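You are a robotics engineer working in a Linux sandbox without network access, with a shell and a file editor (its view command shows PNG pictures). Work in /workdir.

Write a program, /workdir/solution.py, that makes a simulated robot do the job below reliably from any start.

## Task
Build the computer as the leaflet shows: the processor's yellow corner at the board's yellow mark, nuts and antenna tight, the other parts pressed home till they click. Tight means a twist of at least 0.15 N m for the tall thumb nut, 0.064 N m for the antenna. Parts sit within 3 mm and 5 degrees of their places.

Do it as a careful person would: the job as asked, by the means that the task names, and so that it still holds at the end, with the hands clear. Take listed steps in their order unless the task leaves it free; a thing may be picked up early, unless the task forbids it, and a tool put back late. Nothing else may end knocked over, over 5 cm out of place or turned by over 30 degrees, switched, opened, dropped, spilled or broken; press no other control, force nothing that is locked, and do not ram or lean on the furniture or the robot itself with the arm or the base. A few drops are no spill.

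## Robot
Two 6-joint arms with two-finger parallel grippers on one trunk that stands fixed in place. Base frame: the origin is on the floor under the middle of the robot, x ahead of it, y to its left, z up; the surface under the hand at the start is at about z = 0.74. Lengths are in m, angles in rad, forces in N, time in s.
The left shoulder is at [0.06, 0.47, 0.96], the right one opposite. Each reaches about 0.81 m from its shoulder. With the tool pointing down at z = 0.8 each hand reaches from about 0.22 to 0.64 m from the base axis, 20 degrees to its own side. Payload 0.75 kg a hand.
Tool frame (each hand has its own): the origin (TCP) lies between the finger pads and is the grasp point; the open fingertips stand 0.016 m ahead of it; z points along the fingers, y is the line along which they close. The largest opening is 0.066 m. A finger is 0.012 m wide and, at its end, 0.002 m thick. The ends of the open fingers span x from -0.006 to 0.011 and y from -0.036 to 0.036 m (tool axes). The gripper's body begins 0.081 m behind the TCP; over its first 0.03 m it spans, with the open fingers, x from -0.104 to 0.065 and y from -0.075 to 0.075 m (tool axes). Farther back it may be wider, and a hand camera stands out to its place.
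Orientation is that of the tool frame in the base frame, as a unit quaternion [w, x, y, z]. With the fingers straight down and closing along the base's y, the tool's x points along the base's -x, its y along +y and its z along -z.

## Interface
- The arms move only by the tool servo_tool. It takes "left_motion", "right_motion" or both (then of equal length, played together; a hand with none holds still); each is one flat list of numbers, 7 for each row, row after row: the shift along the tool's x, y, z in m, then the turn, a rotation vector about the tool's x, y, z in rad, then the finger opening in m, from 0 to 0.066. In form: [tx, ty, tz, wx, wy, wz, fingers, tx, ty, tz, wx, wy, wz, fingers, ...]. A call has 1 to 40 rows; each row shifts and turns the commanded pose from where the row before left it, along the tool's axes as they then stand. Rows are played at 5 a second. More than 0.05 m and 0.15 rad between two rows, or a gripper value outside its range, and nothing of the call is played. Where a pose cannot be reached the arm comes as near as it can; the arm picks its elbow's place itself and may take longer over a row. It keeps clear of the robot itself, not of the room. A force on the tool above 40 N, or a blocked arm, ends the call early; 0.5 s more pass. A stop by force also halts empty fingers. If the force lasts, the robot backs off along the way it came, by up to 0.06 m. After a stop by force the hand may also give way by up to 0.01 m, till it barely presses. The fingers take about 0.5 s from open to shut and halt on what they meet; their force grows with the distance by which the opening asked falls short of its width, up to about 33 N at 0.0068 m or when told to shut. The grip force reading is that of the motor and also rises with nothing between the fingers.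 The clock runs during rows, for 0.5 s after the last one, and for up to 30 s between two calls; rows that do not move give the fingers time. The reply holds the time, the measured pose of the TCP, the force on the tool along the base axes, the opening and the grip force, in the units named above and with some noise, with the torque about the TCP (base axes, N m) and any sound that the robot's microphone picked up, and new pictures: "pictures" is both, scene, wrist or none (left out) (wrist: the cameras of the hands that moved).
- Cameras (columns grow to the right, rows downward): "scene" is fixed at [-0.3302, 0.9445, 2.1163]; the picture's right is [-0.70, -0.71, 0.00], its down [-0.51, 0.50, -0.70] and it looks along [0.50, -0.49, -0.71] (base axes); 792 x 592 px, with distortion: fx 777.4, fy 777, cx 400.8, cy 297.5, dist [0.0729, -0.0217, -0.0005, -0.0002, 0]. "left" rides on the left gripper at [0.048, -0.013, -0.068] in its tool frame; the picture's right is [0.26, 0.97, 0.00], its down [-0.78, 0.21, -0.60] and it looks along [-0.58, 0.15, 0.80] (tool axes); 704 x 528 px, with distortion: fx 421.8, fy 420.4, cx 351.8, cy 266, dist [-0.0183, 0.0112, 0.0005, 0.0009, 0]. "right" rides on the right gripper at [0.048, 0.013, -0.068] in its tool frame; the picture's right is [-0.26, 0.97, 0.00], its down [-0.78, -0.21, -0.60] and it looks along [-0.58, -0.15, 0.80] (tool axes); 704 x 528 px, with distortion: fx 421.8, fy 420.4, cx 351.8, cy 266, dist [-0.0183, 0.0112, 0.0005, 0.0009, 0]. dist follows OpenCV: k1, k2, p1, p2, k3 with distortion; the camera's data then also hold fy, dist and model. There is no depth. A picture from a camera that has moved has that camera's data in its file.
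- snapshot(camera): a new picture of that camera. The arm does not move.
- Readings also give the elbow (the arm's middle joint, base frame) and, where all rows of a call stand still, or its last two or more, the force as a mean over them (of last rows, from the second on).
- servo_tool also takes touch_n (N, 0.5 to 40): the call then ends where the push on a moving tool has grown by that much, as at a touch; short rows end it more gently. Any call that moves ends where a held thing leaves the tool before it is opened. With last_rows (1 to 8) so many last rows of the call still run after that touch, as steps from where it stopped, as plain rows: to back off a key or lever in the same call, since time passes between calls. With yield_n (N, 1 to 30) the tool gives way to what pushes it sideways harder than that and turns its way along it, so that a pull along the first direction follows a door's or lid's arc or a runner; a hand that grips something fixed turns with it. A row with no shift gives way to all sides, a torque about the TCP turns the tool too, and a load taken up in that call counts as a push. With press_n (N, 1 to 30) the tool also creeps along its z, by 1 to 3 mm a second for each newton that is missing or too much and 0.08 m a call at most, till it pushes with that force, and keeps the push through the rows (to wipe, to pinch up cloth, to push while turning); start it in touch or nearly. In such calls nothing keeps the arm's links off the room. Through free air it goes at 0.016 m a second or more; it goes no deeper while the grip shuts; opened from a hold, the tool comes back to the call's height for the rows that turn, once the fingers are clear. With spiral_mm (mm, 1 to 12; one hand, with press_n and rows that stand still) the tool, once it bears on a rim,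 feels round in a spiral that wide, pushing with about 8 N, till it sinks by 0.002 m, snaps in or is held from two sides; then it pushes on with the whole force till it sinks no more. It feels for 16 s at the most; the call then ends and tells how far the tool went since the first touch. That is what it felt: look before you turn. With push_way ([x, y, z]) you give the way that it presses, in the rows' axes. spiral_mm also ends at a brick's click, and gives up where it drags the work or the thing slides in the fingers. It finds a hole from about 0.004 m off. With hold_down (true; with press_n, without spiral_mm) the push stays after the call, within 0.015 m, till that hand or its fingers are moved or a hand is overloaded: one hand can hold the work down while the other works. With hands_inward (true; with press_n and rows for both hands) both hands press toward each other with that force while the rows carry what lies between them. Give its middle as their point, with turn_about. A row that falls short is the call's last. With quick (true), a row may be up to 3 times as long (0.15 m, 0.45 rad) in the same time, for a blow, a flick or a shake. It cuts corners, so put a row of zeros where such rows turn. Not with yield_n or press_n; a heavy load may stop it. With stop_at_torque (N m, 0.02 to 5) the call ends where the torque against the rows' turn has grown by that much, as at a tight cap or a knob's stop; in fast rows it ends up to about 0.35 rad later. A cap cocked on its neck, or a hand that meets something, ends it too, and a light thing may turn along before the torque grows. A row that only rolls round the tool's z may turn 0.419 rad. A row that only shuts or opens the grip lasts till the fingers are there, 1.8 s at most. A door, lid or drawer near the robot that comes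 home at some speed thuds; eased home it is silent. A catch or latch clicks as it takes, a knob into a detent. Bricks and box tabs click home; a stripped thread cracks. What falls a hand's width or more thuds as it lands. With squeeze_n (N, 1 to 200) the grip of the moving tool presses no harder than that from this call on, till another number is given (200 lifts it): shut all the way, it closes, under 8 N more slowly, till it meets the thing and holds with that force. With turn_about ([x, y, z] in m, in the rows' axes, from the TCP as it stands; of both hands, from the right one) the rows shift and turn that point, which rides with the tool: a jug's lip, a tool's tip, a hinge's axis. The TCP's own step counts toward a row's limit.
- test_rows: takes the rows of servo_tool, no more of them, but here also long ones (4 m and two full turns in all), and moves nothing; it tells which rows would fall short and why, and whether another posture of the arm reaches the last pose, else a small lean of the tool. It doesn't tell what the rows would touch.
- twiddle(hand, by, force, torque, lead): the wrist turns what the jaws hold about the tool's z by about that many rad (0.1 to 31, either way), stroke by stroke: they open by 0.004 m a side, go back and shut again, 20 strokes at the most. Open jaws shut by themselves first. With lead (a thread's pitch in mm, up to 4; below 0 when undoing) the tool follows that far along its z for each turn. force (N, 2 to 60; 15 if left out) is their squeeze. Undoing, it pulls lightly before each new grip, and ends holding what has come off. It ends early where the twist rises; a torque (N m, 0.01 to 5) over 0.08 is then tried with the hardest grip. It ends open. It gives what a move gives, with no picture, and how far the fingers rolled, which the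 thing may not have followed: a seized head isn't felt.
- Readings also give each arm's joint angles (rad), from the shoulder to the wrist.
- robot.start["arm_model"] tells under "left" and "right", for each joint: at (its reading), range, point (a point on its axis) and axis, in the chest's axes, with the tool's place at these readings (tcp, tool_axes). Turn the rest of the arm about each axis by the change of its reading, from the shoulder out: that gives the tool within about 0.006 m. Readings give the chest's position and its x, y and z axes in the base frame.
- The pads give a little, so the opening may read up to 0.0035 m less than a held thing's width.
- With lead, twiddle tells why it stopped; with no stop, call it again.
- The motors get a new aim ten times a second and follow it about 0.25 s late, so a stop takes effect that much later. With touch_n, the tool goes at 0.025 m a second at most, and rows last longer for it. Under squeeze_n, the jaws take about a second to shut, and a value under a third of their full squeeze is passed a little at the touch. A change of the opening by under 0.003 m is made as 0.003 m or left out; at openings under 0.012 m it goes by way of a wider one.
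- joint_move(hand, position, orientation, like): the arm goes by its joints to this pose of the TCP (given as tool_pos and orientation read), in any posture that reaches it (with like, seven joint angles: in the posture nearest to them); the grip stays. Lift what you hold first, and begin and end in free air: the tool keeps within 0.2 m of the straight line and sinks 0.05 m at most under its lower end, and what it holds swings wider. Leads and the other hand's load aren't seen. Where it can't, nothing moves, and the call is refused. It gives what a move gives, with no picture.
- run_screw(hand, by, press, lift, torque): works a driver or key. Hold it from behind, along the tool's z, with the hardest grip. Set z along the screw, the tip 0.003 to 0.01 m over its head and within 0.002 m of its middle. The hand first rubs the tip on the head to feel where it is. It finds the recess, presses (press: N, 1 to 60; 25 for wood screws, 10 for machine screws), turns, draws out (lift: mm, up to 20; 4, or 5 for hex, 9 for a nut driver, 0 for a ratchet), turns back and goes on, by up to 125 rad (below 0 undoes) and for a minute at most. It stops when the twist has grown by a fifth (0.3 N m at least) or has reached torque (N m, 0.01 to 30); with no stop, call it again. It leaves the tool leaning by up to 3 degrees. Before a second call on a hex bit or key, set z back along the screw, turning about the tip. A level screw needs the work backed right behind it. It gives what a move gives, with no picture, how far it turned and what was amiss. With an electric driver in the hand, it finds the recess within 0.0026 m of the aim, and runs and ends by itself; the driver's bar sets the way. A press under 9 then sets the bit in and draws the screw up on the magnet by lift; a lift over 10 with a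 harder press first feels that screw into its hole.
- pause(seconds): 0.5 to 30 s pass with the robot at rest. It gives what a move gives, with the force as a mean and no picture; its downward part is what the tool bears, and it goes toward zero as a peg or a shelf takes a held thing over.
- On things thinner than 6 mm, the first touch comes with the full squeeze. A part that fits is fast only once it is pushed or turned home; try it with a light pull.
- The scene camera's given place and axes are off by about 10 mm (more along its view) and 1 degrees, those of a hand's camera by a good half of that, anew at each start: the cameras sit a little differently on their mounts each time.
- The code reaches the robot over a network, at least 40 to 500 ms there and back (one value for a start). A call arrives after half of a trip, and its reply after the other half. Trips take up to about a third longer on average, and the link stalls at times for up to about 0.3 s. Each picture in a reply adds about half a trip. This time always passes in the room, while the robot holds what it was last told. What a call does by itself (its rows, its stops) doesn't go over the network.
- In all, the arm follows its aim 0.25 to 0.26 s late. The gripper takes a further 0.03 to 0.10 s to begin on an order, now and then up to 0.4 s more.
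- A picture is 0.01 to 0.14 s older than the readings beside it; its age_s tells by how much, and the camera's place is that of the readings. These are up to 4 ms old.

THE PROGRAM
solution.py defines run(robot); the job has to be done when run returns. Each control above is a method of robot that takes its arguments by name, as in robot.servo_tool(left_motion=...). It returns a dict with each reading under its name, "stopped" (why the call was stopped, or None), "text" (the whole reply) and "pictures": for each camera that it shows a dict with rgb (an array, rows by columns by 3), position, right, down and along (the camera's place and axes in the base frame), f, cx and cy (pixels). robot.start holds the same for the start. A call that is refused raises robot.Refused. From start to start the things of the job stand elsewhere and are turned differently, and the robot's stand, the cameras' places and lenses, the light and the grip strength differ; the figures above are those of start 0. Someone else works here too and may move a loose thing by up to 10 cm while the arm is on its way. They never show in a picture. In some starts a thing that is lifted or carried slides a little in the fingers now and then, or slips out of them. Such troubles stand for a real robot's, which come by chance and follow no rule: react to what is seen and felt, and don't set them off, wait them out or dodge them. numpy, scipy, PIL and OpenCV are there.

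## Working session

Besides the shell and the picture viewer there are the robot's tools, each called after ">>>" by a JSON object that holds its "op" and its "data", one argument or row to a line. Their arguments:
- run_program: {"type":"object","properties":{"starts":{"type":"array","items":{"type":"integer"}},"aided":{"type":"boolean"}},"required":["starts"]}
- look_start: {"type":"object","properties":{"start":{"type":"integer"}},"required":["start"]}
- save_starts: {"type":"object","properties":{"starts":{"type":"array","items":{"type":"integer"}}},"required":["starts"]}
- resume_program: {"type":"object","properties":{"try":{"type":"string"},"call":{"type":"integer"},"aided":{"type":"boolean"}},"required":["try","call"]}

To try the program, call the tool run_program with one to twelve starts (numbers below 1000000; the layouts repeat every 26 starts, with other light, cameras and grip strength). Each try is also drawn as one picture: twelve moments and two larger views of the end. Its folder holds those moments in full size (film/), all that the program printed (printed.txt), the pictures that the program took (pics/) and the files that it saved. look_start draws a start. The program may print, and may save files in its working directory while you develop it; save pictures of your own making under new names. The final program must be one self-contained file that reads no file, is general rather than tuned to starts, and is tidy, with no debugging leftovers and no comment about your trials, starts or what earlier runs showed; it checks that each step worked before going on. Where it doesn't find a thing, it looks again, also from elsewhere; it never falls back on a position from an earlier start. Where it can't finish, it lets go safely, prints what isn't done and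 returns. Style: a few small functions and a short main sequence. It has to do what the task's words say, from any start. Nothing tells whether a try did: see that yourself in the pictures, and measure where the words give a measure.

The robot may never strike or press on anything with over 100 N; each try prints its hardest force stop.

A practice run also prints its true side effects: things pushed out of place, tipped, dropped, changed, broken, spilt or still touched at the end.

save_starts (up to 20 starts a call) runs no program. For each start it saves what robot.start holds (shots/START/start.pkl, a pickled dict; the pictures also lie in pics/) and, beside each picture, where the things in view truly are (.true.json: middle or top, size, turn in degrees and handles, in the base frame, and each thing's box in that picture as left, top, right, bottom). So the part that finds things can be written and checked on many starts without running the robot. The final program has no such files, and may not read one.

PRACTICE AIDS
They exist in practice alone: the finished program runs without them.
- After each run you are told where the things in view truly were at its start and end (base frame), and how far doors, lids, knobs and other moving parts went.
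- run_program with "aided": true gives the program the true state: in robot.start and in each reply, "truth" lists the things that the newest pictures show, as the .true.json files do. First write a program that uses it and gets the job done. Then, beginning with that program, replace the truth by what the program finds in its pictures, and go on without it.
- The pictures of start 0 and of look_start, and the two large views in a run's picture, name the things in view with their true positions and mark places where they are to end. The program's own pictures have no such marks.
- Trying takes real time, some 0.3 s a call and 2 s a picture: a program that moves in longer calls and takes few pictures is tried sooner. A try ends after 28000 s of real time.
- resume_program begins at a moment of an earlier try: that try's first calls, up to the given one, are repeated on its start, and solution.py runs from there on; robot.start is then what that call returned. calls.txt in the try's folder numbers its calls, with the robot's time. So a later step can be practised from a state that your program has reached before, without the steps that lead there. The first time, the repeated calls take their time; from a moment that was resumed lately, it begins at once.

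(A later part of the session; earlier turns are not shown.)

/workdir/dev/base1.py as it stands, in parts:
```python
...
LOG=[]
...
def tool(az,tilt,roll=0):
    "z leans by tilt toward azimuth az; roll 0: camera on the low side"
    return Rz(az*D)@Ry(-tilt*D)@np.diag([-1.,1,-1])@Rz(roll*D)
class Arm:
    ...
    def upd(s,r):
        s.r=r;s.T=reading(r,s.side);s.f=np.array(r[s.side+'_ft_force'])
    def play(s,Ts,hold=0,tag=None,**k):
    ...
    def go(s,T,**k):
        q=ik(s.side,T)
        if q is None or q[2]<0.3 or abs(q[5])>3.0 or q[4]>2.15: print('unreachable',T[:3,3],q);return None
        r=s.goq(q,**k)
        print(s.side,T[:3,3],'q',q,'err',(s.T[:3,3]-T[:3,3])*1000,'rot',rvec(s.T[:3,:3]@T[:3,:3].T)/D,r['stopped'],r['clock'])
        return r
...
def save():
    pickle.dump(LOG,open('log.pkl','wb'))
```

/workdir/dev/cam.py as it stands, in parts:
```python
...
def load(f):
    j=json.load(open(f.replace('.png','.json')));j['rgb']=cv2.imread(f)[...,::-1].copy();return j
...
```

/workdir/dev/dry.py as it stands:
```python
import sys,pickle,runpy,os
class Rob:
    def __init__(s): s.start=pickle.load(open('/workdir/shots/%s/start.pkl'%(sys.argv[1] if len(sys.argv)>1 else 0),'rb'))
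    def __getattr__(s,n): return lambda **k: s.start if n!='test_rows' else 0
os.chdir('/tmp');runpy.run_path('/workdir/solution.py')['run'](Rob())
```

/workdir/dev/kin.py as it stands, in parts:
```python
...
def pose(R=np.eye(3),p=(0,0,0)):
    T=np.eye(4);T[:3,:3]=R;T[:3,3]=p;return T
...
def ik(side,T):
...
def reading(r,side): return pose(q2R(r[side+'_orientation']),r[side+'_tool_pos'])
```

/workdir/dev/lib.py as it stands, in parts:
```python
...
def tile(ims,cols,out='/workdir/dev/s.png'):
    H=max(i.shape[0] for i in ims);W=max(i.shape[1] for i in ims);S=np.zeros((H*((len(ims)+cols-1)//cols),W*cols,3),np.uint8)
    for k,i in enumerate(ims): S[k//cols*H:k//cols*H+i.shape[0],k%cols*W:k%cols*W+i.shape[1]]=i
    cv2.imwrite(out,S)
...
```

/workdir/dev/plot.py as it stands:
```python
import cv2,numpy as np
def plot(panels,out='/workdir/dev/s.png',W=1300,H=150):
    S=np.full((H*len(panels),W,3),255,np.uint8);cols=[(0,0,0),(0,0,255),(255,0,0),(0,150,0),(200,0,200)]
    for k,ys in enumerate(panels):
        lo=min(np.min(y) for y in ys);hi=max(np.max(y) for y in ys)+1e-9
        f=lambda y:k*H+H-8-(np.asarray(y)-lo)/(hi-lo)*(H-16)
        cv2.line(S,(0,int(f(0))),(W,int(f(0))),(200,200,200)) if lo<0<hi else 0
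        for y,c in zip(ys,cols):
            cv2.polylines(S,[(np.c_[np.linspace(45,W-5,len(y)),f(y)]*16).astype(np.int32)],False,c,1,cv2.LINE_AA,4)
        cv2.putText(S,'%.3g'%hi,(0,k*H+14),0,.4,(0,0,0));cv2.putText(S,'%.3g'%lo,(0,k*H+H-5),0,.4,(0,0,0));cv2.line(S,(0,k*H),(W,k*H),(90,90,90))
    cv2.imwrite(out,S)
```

```bash
cd /workdir; cat dev/kin.py dev/base1.py > solution.py; cat >> solution.py <<'E'
def run(robot):
    L=Arm(robot,'left');R=Arm(robot,'right')
    def note(A,r,tag): A.upd(r);LOG.append(dict(side=A.side,C=A.C.copy(),r=r,tag=tag))
    R.go(pose(tool(20,0),(0.3,-0.45,1.0)))
    L.go(pose(tool(-20,0),(0.42,0.3,0.95)))
    L.go(pose(tool(0,0),(0.45,0.1,0.86)))
    for k in range(10): note(L,robot.pause(seconds=0.5),'a')
    for k in range(10): L.play([L.C],tag='b')
    for d in np.r_[-np.eye(3)[2:],np.eye(3)[:2],-np.eye(3)[:2],np.eye(3)[2:]]:
        for k in range(8): L.play([pose(p=d*0.001)@L.C],tag='c')
        for k in range(3): note(L,robot.pause(seconds=0.5),'c')
    for k in range(3):
        L.play([pose(p=(0,0,-0.001*i))@L.C for i in range(1,16)],tag='d');note(L,robot.pause(seconds=0.5),'d')
    L.qc=ik('left',L.C)
    L.go(pose(tool(0,0),(0.42,0.2,1.0)))
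    R.go(pose(tool(60,60,0),(0.3,-0.2,1.0)))
    for roll in (0,90,150,-90,-45):
        L.go(pose(tool(-30,0,roll),(0.4,0.1,0.95)))
        R.go(pose(tool(70,55,0),(0.32,-0.12,0.96)));R.play([R.C],pictures='wrist',tag='hand')
    save()
E
python3 dev/dry.py | cut -c1-100
```

```text
right [ 0.3  -0.45  1.  ] q [ 0.0831 -0.3694  2.1469 -0.      1.3641 -0.2659] err [ 33.8 332.1   5.9
left [0.42 0.3  0.95] q [-0.4412  0.1837  1.7071 -0.      1.2508 -0.0921] err [ -48.1 -108.3   32.9]
left [0.45 0.1  0.86] q [-0.7591  0.7507  1.0867 -0.      1.3042 -0.7591] err [-78.1  91.7 122.9] ro
left [0.42 0.2  1.  ] q [-0.6435  0.3209  1.3373 -0.      1.4834 -0.6435] err [-48.1  -8.3 -17.1] ro
right [ 0.3 -0.2  1. ] q [ 0.6643 -0.3886  2.5233  1.5917  0.3295 -1.7916] err [33.8 82.1  5.9] rot 
left [0.4  0.1  0.95] q [-0.8276  0.5379  1.158  -0.      1.4457 -0.304 ] err [-28.1  91.7  32.9] ro
right [ 0.32 -0.12  0.96] q [ 0.766  -0.0355  2.281   1.6027  0.369  -1.8791] err [13.8  2.1 45.9] r
left [0.4  0.1  0.95] q [-0.8276  0.5379  1.158   0.      1.4457  1.2668] err [-28.1  91.7  32.9] ro
right [ 0.32 -0.12  0.96] q [ 0.766  -0.0355  2.281   1.6027  0.369  -1.8791] err [13.8  2.1 45.9] r
left [0.4  0.1  0.95] q [-0.8276  0.5379  1.158   0.      1.4457  2.314 ] err [-28.1  91.7  32.9] ro
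right [ 0.32 -0.12  0.96] q [ 0.766  -0.0355  2.281   1.6027  0.369  -1.8791] err [13.8  2.1 45.9] r
left [0.4  0.1  0.95] q [-0.8276  0.5379  1.158  -0.      1.4457 -1.8748] err [-28.1  91.7  32.9] ro
right [ 0.32 -0.12  0.96] q [ 0.766  -0.0355  2.281   1.6027  0.369  -1.8791] err [13.8  2.1 45.9] r
left [0.4  0.1  0.95] q [-0.8276  0.5379  1.158  -0.      1.4457 -1.0894] err [-28.1  91.7  32.9] ro
right [ 0.32 -0.12  0.96] q [ 0.766  -0.0355  2.281   1.6027  0.369  -1.8791] err [13.8  2.1 45.9] r
```

>>> {"op": "run_program", "data": {
  "starts": [0]
}}

```text
start 0: the program ran to its end; ended at 165 s after 112 calls; force stops 0; side effects: none; picture: runs/007_start0/film.png
truly, at the start (base frame, m): processor middle [0.683, 0.276, 0.759], turned -75.0 degrees; cooler middle [0.758, 0.378, 0.754], turned -78.0 degrees; tall thumb nut middle [0.635, 0.505, 0.76], turned -124.0 degrees; tall thumb nut middle [0.45, 0.477, 0.76], turned -79.0 degrees; cooler fan middle [0.634, 0.353, 0.748], turned -94.0 degrees; red memory stick middle [0.468, 0.359, 0.763], turned -99.0 degrees; white memory stick middle [0.474, 0.396, 0.763], turned -99.0 degrees; white memory stick middle [0.462, 0.321, 0.763], turned -99.0 degrees; red memory stick middle [0.456, 0.284, 0.763], turned -99.0 degrees; graphics card middle [0.71, -0.279, 0.782], turned -95.0 degrees; sound card middle [0.661, -0.275, 0.773], turned -95.0 degrees; teal drive middle [0.565, -0.153, 0.794], turned -90.0 degrees; teal drive middle [0.565, -0.201, 0.794], turned -90.0 degrees; purple heat sink middle [0.535, -0.275, 0.748], turned -128.0 degrees; yellow flash stick middle [0.331, -0.16, 0.77], turned -69.0 degrees; antenna middle [0.352, -0.217, 0.801], turned -69.0 degrees
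truly, at the end (base frame, m): processor middle [0.683, 0.276, 0.759], turned -75.0 degrees; cooler middle [0.758, 0.378, 0.754], turned -78.0 degrees; tall thumb nut middle [0.635, 0.505, 0.76], turned -124.0 degrees; tall thumb nut middle [0.45, 0.477, 0.76], turned -79.0 degrees; cooler fan middle [0.634, 0.353, 0.748], turned -94.0 degrees; red memory stick middle [0.468, 0.359, 0.763], turned -99.0 degrees; white memory stick middle [0.474, 0.396, 0.763], turned -99.0 degrees; white memory stick middle [0.462, 0.321, 0.763], turned -99.0 degrees; red memory stick middle [0.456, 0.284, 0.763], turned -99.0 degrees; graphics card middle [0.71, -0.279, 0.782], turned -95.0 degrees; sound card middle [0.661, -0.275, 0.773], turned -95.0 degrees; teal drive middle [0.565, -0.153, 0.794], turned -90.0 degrees; teal drive middle [0.565, -0.201, 0.794], turned -90.0 degrees; purple heat sink middle [0.535, -0.275, 0.748], turned -128.0 degrees; yellow flash stick middle [0.331, -0.16, 0.77], turned -69.0 degrees; antenna middle [0.352, -0.217, 0.801], turned -69.0 degrees
right [ 0.3  -0.45  1.  ] q [ 0.0831 -0.3694  2.1469 -0.      1.3641 -0.2659] err [ 2.1  0.3 -0.5] rot [0.71   0.5904 0.1487] None 3.0
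left [0.42 0.3  0.95] q [-0.4412  0.1837  1.7071 -0.      1.2508 -0.0921] err [ 0.2 -1.5 -7.4] rot [0.4844 1.4273 0.1898] None 4.7
left [0.45 0.1  0.86] q [-0.7591  0.7507  1.0867 -0.      1.3042 -0.7591] err [ 1.4 -0.7  6. ] rot [-0.3438 -0.2292 -0.1146] None 6.8
left [0.42 0.2  1.  ] q [-0.6435  0.3209  1.3373 -0.      1.4834 -0.6435] err [  0.5  -3.7 -10.1] rot [0.3438 0.6875 0.    ] None 130.3
right [ 0.3 -0.2  1. ] q [ 0.6643 -0.3886  2.5233  1.5917  0.3295 -1.7916] err [ 2.2  0.8 -0.6] rot [0.1585 0.2075 0.2625] None 134.9
left [0.4  0.1  0.95] q [-0.8276  0.5379  1.158  -0.      1.4457 -0.304 ] err [-2.6  2.8  2.8] rot [0.3103 0.2727 0.4546] None 136.7
right [ 0.32 -0.12  0.96] q [ 0.766  -0.0355  2.281   1.6027  0.369  -1.8791] err [ 0.6 -5.2  3.3] rot [ 0.3144 -0.3439 -0.435 ] None 138.2
left [0.4  0.1  0.95] q [-0.8276  0.5379  1.158   0.      1.4457  1.2668] err [-1.   0.5  3.5] rot [ 0.0154 -0.2559  0.1581] None 143.0
right [ 0.32 -0.12  0.96] q [ 0.766  -0.0355  2.281   1.6027  0.369  -1.8791] err [ 1.2 -2.7  3.6] rot [ 0.4096 -0.2178 -0.1765] None 144.1
left [0.4  0.1  0.95] q [-0.8276  0.5379  1.158   0.      1.4457  2.314 ] err [-0.6 -0.1  3.1] rot [-0.1146 -0.3438  0.3438] None 148.0
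right [ 0.32 -0.12  0.96] q [ 0.766  -0.0355  2.281   1.6027  0.369  -1.8791] err [ 1.7 -2.3  3.9] rot [ 0.5234 -0.203  -0.0749] None 149.1
left [0.4  0.1  0.95] q [-0.8276  0.5379  1.158  -0.      1.4457 -1.8748] err [-0.4 -0.5  2.4] rot [-0.0839 -0.3132 -0.5102] None 157.4
right [ 0.32 -0.12  0.96] q [ 0.766  -0.0355  2.281   1.6027  0.369  -1.8791] err [ 1.9 -1.8  4. ] rot [ 0.6123 -0.3297 -0.047 ] None 158.5
left [0.4  0.1  0.95] q [-0.8276  0.5379  1.158  -0.      1.4457 -1.0894] err [-0.3 -0.8  2.2] rot [-0.1973 -0.2572  0.2877] None 162.0
right [ 0.32 -0.12  0.96] q [ 0.766  -0.0355  2.281   1.6027  0.369  -1.8791] err [ 1.9 -1.7  3.9] rot [ 0.5815 -0.2861 -0.1052] None 163.1
```

```bash
cd /workdir/dev; cat > fr3.py <<'E'
from kin import *
from plot import plot
import pickle,sys,cv2
L0=pickle.load(open(sys.argv[1]+'/log.pkl','rb'))
L=[l for l in L0 if l['tag'] in('a','b','c','d')]
qc=np.array([ik('left',l['C']) for l in L]);q=np.array([ik('left',reading(l['r'],'left')) for l in L])
pc=np.array([l['C'][:3,3] for l in L]);p=np.array([l['r']['left_tool_pos'] for l in L])
plot([[np.clip((a-pc[0])[:,j]*1e3,-14,14) for a in (pc,p)] for j in range(3)]+[[np.clip((a-qc[0])[:,j]*1e3,-40,40) for a in (qc,q)] for j in range(5)],H=120)
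np.set_printoptions(precision=1,suppress=True,linewidth=200)
print((p-pc)[:20].T*1e3);print((p-pc)[-7:].T*1e3)
from lib import tile
tile([(255*(l['r']['pictures']['right']['rgb'][::-1,::-1,::-1]/255)**.6).astype(np.uint8) for l in L0 if l['tag']=='hand'][:4],2,'s2.png')
E
python3 fr3.py $(ls -d ../runs/* | tail -1)
```

```text
[[ 2.   2.1  2.1  2.1  2.1  2.   2.   2.   2.   2.   1.9  2.   2.   2.   1.9  1.9  1.9  1.7  1.7  1.7]
 [-1.8 -2.  -2.2 -2.3 -2.5 -2.6 -2.7 -2.8 -2.8 -2.9 -2.9 -2.9 -3.  -3.  -3.  -3.  -3.  -3.  -3.  -3.1]
 [ 5.4  5.5  5.5  5.5  5.4  5.4  5.3  5.2  5.1  5.   4.9  4.6  4.5  4.4  4.3  4.2  4.1  4.2  4.1  4. ]]
[[-0.3  1.4  1.2  1.6  1.5  2.4  2.3]
 [ 1.4 -0.4 -0.2 -1.  -0.8 -1.7 -1.4]
 [-7.3  3.6  3.1  7.4  6.9  7.9  7. ]]
```

View /workdir/dev/s.png

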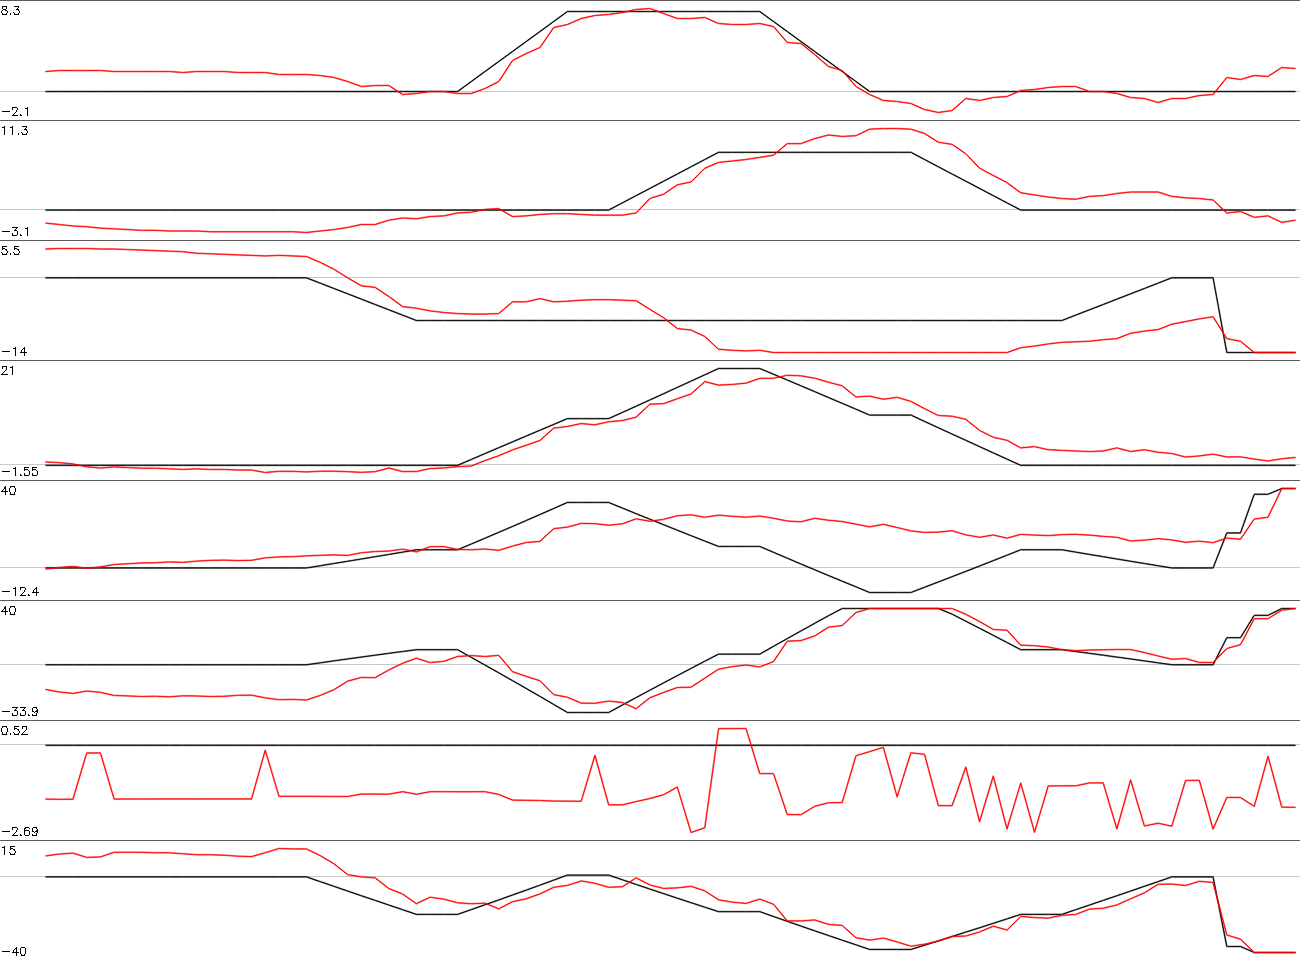

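View /workdir/dev/s2.png

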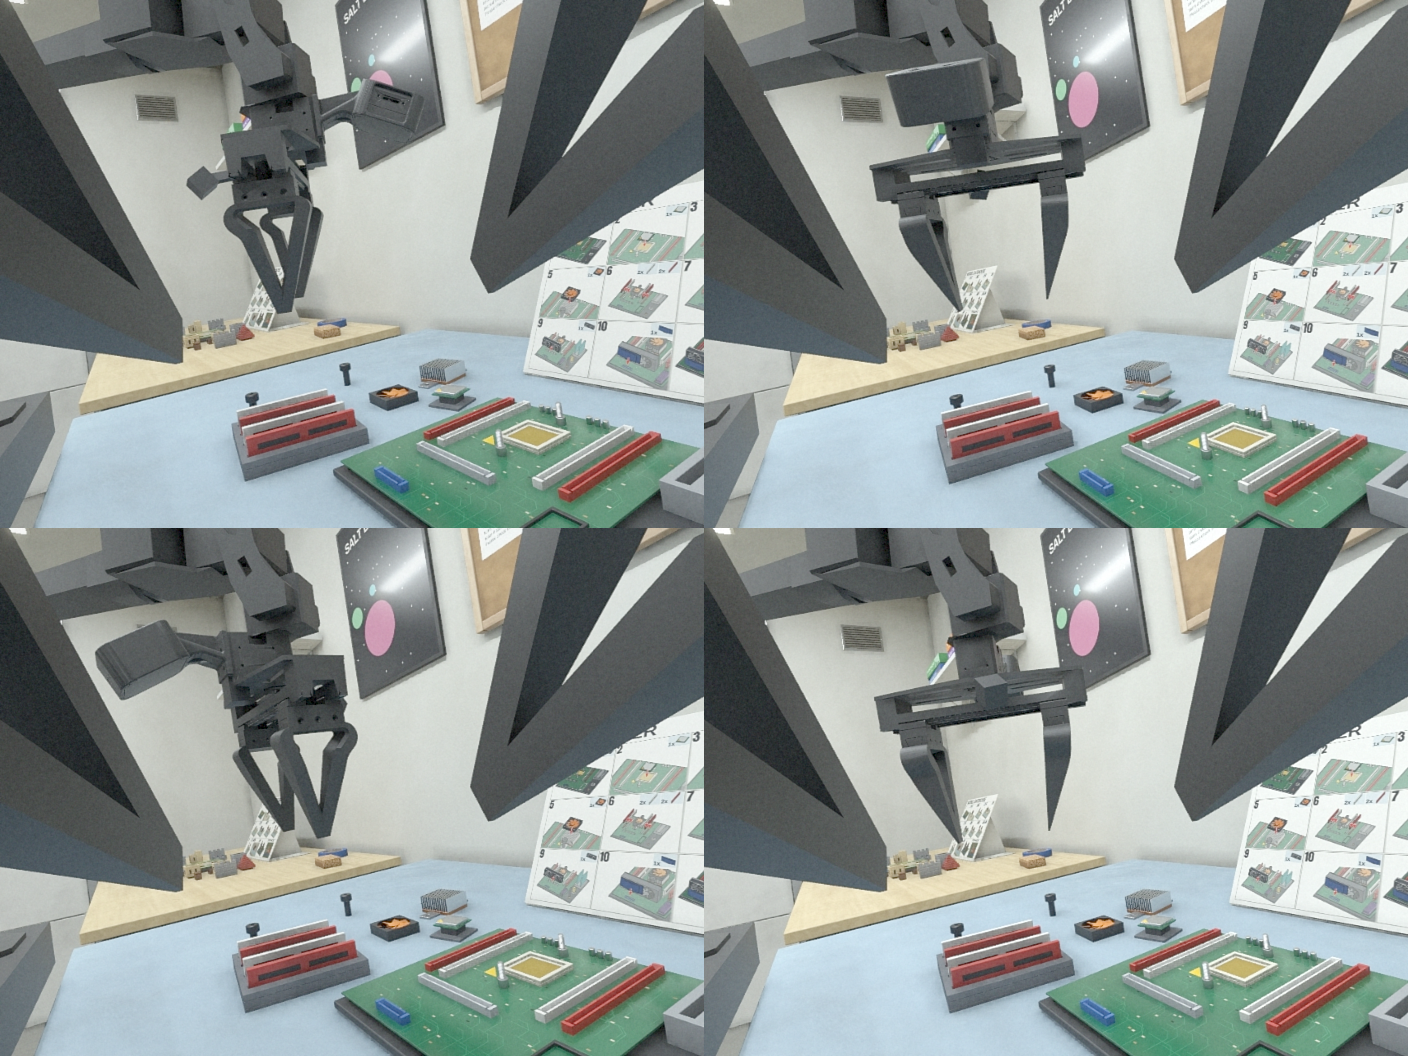

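```bash
cd /workdir; ls; ls src dev runs; wc -l src/*.py dev/*.py; cat src/a_geometry.py src/b_solids.py
```

```text
dev
pics
runs
shots
solution.py
src
start0
dev:
ba0.py
base0.py
base1.py
bl.pkl
board.pkl
cal0.py
cam.py
dry.py
fing0.py
fr.py
fr2.py
fr3.py
kin.py
lib.py
m
mboard.py
mboard2.py
mboard3.py
obs_board.pkl
plot.py
reach0.py
s.png
s2.png
sheet.py

runs:
002_start1
004_start0
005_start0
006_start0
007_start0

src:
a_geometry.py
b_solids.py
d_vision.py
   78 src/a_geometry.py
   68 src/b_solids.py
  189 src/d_vision.py
   23 dev/ba0.py
   31 dev/base0.py
   42 dev/base1.py
   31 dev/cal0.py
   13 dev/cam.py
    5 dev/dry.py
   20 dev/fing0.py
   14 dev/fr.py
    8 dev/fr2.py
   12 dev/fr3.py
   31 dev/kin.py
   68 dev/lib.py
   36 dev/mboard.py
    9 dev/mboard2.py
   17 dev/mboard3.py
   11 dev/plot.py
   19 dev/reach0.py
   14 dev/sheet.py
  739 total
"""Builds the toy computer of the leaflet with two soft arms and their hand cameras.

Every part, the board and the fingers are known as 3D shapes. Fitting their edges to the hand
camera's pictures tells where a part stands, how it sits in the fingers and where its seat is.
"""
import cv2
import numpy as np
from scipy.spatial.transform import Rotation

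MM, DEG = 1e-3, np.pi / 180
TABLE_Z = 0.74
X, Y, Z = np.eye(3)
norm = np.linalg.norm


# ---------------------------------------------------------------- poses

def rot(vector):
    return cv2.Rodrigues(np.asarray(vector, float))[0]


def rotvec(R):
    return Rotation.from_matrix(R[:3, :3]).as_rotvec()


def pose(R=np.eye(3), p=(0, 0, 0)):
    T = np.eye(4)
    T[:3, :3], T[:3, 3] = R, p
    return T


def shift(x=0.0, y=0.0, z=0.0):
    return pose(p=(x, y, z))


def turn(axis, angle):
    return pose(rot(axis * angle))


def inv(T):
    return pose(T[:3, :3].T, -T[:3, :3].T @ T[:3, 3])


def apply(T, points):
    return np.asarray(points) @ T[:3, :3].T + T[:3, 3]


def twist_of(T):
    return np.r_[T[:3, 3], rotvec(T)]


def moved(T, twist):
    """T shifted and turned along its own axes."""
    return T @ pose(rot(twist[3:]), twist[:3])


def adjoint(T):
    """Maps a small twist in T's own axes to the same motion in the axes that T is given in."""
    R, p = T[:3, :3], T[:3, 3]
    return np.block([[R, np.cross(p, R.T).T], [np.zeros((3, 3)), R]])


def yaw_of(T):
    return np.arctan2(T[1, 0] - T[0, 1], T[0, 0] + T[1, 1])


def on_table(x, y, yaw, z=0.0):
    return shift(x, y, TABLE_Z + z) @ turn(Z, yaw)


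def wrap(angle, period=2 * np.pi):
    return (angle + period / 2) % period - period / 2


def spread(mm, degrees):
    """Standard deviations of a twist, one column for each of its six ways."""
    return np.diag(np.r_[np.ones(3) * mm * MM, np.ones(3) * degrees * DEG])


# ---------------------------------------------------------------- shapes

class Solid:
    """A convex piece between two rings of corners (mm), with a colour."""

    def __init__(self, lower, upper, colour, sharp=True):
        lower, upper = np.array(lower, float) * MM, np.array(upper, float) * MM
        n = len(lower)
        ring, after = np.arange(n), (np.arange(n) + 1) % n
        self.corners, self.colour, self.sharp = np.r_[lower, upper], np.array(colour, float), sharp
        sides = np.cross(upper[after] - lower, upper - lower[after])
        caps = [np.cross(c - c[0], c[after] - c[0]).sum(0) for c in (lower, upper)]
        normals = np.r_[sides, caps]
        middles = np.r_[(lower + upper + lower[after] + upper[after]) / 4, [lower.mean(0), upper.mean(0)]]
        normals *= np.sign(np.sum(normals * (middles - self.corners.mean(0)), 1))[:, None]
        self.normals = normals / norm(normals, axis=1)[:, None]
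        self.offsets = np.sum(self.normals * middles, 1)
        self.edges = self.corners[np.r_[np.c_[ring, after], np.c_[ring, after] + n, np.c_[after, after + n]]]
        self.edge_faces = np.r_[np.c_[ring, ring * 0 + n], np.c_[ring, ring * 0 + n + 1], np.c_[ring, after]]


def prism(outline, z, colour, taper=1.0, sharp=True):
    outline = np.array(outline, float)
    top = outline.mean(0) + (outline - outline.mean(0)) * taper
    return Solid([(*p, z[0]) for p in outline], [(*p, z[1]) for p in top], colour, sharp)


def box(x, y, z, colour, sharp=True):
    """Each extent is a pair (from, to), or a half size about zero."""
    x, y = [(-e, e) if np.isscalar(e) else e for e in (x, y)]
    return prism([(x[0], y[0]), (x[1], y[0]), (x[1], y[1]), (x[0], y[1])], z, colour, sharp=sharp)


def post(x, y, radius, z, colour, taper=1.0, sides=20, sharp=True):
    a = np.arange(sides) * 2 * np.pi / sides
    return prism(np.c_[x + radius * np.cos(a), y + radius * np.sin(a)], z, colour, taper, sharp)


def frame(x, y, inner, outer, z, colour, end_top=None, ends=0):
    """Four walls round a pocket; the two at the ends of axis `ends` may stand higher."""
    walls = []
    for axis in (0, 1):
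        for s in (-1, 1):
            extent = [(-outer[i], outer[i]) if axis == ends else (-inner[i], inner[i]) for i in (0, 1)]
            extent[axis] = (s * inner[axis], s * outer[axis])
            top = end_top if end_top and axis == ends else z[1]
            walls.append(box(np.add(extent[0], x), np.add(extent[1], y), (z[0], top), colour))
    return walls


class Shape:
    """Solids that move together."""

    def __init__(self, solids):
        self.solids = solids
        first = np.cumsum([0] + [len(s.normals) for s in solids])
        self.corners = np.concatenate([s.corners for s in solids])
        self.first_corner = np.cumsum([0] + [len(s.corners) for s in solids])[:-1]
        self.normals = np.concatenate([s.normals for s in solids])
        self.offsets = np.concatenate([s.offsets for s in solids])
        self.edges = np.concatenate([s.edges for s in solids])
        self.edge_faces = np.concatenate([s.edge_faces + k for s, k in zip(solids, first)])
        self.sharp = np.concatenate([[s.sharp] * len(s.edges) for s in solids])
        a, b = self.normals[self.edge_faces.T]
        self.smooth = np.sum(a * b, 1) > 0.8
        self.low, self.high = self.corners.min(0), self.corners.max(0)
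```

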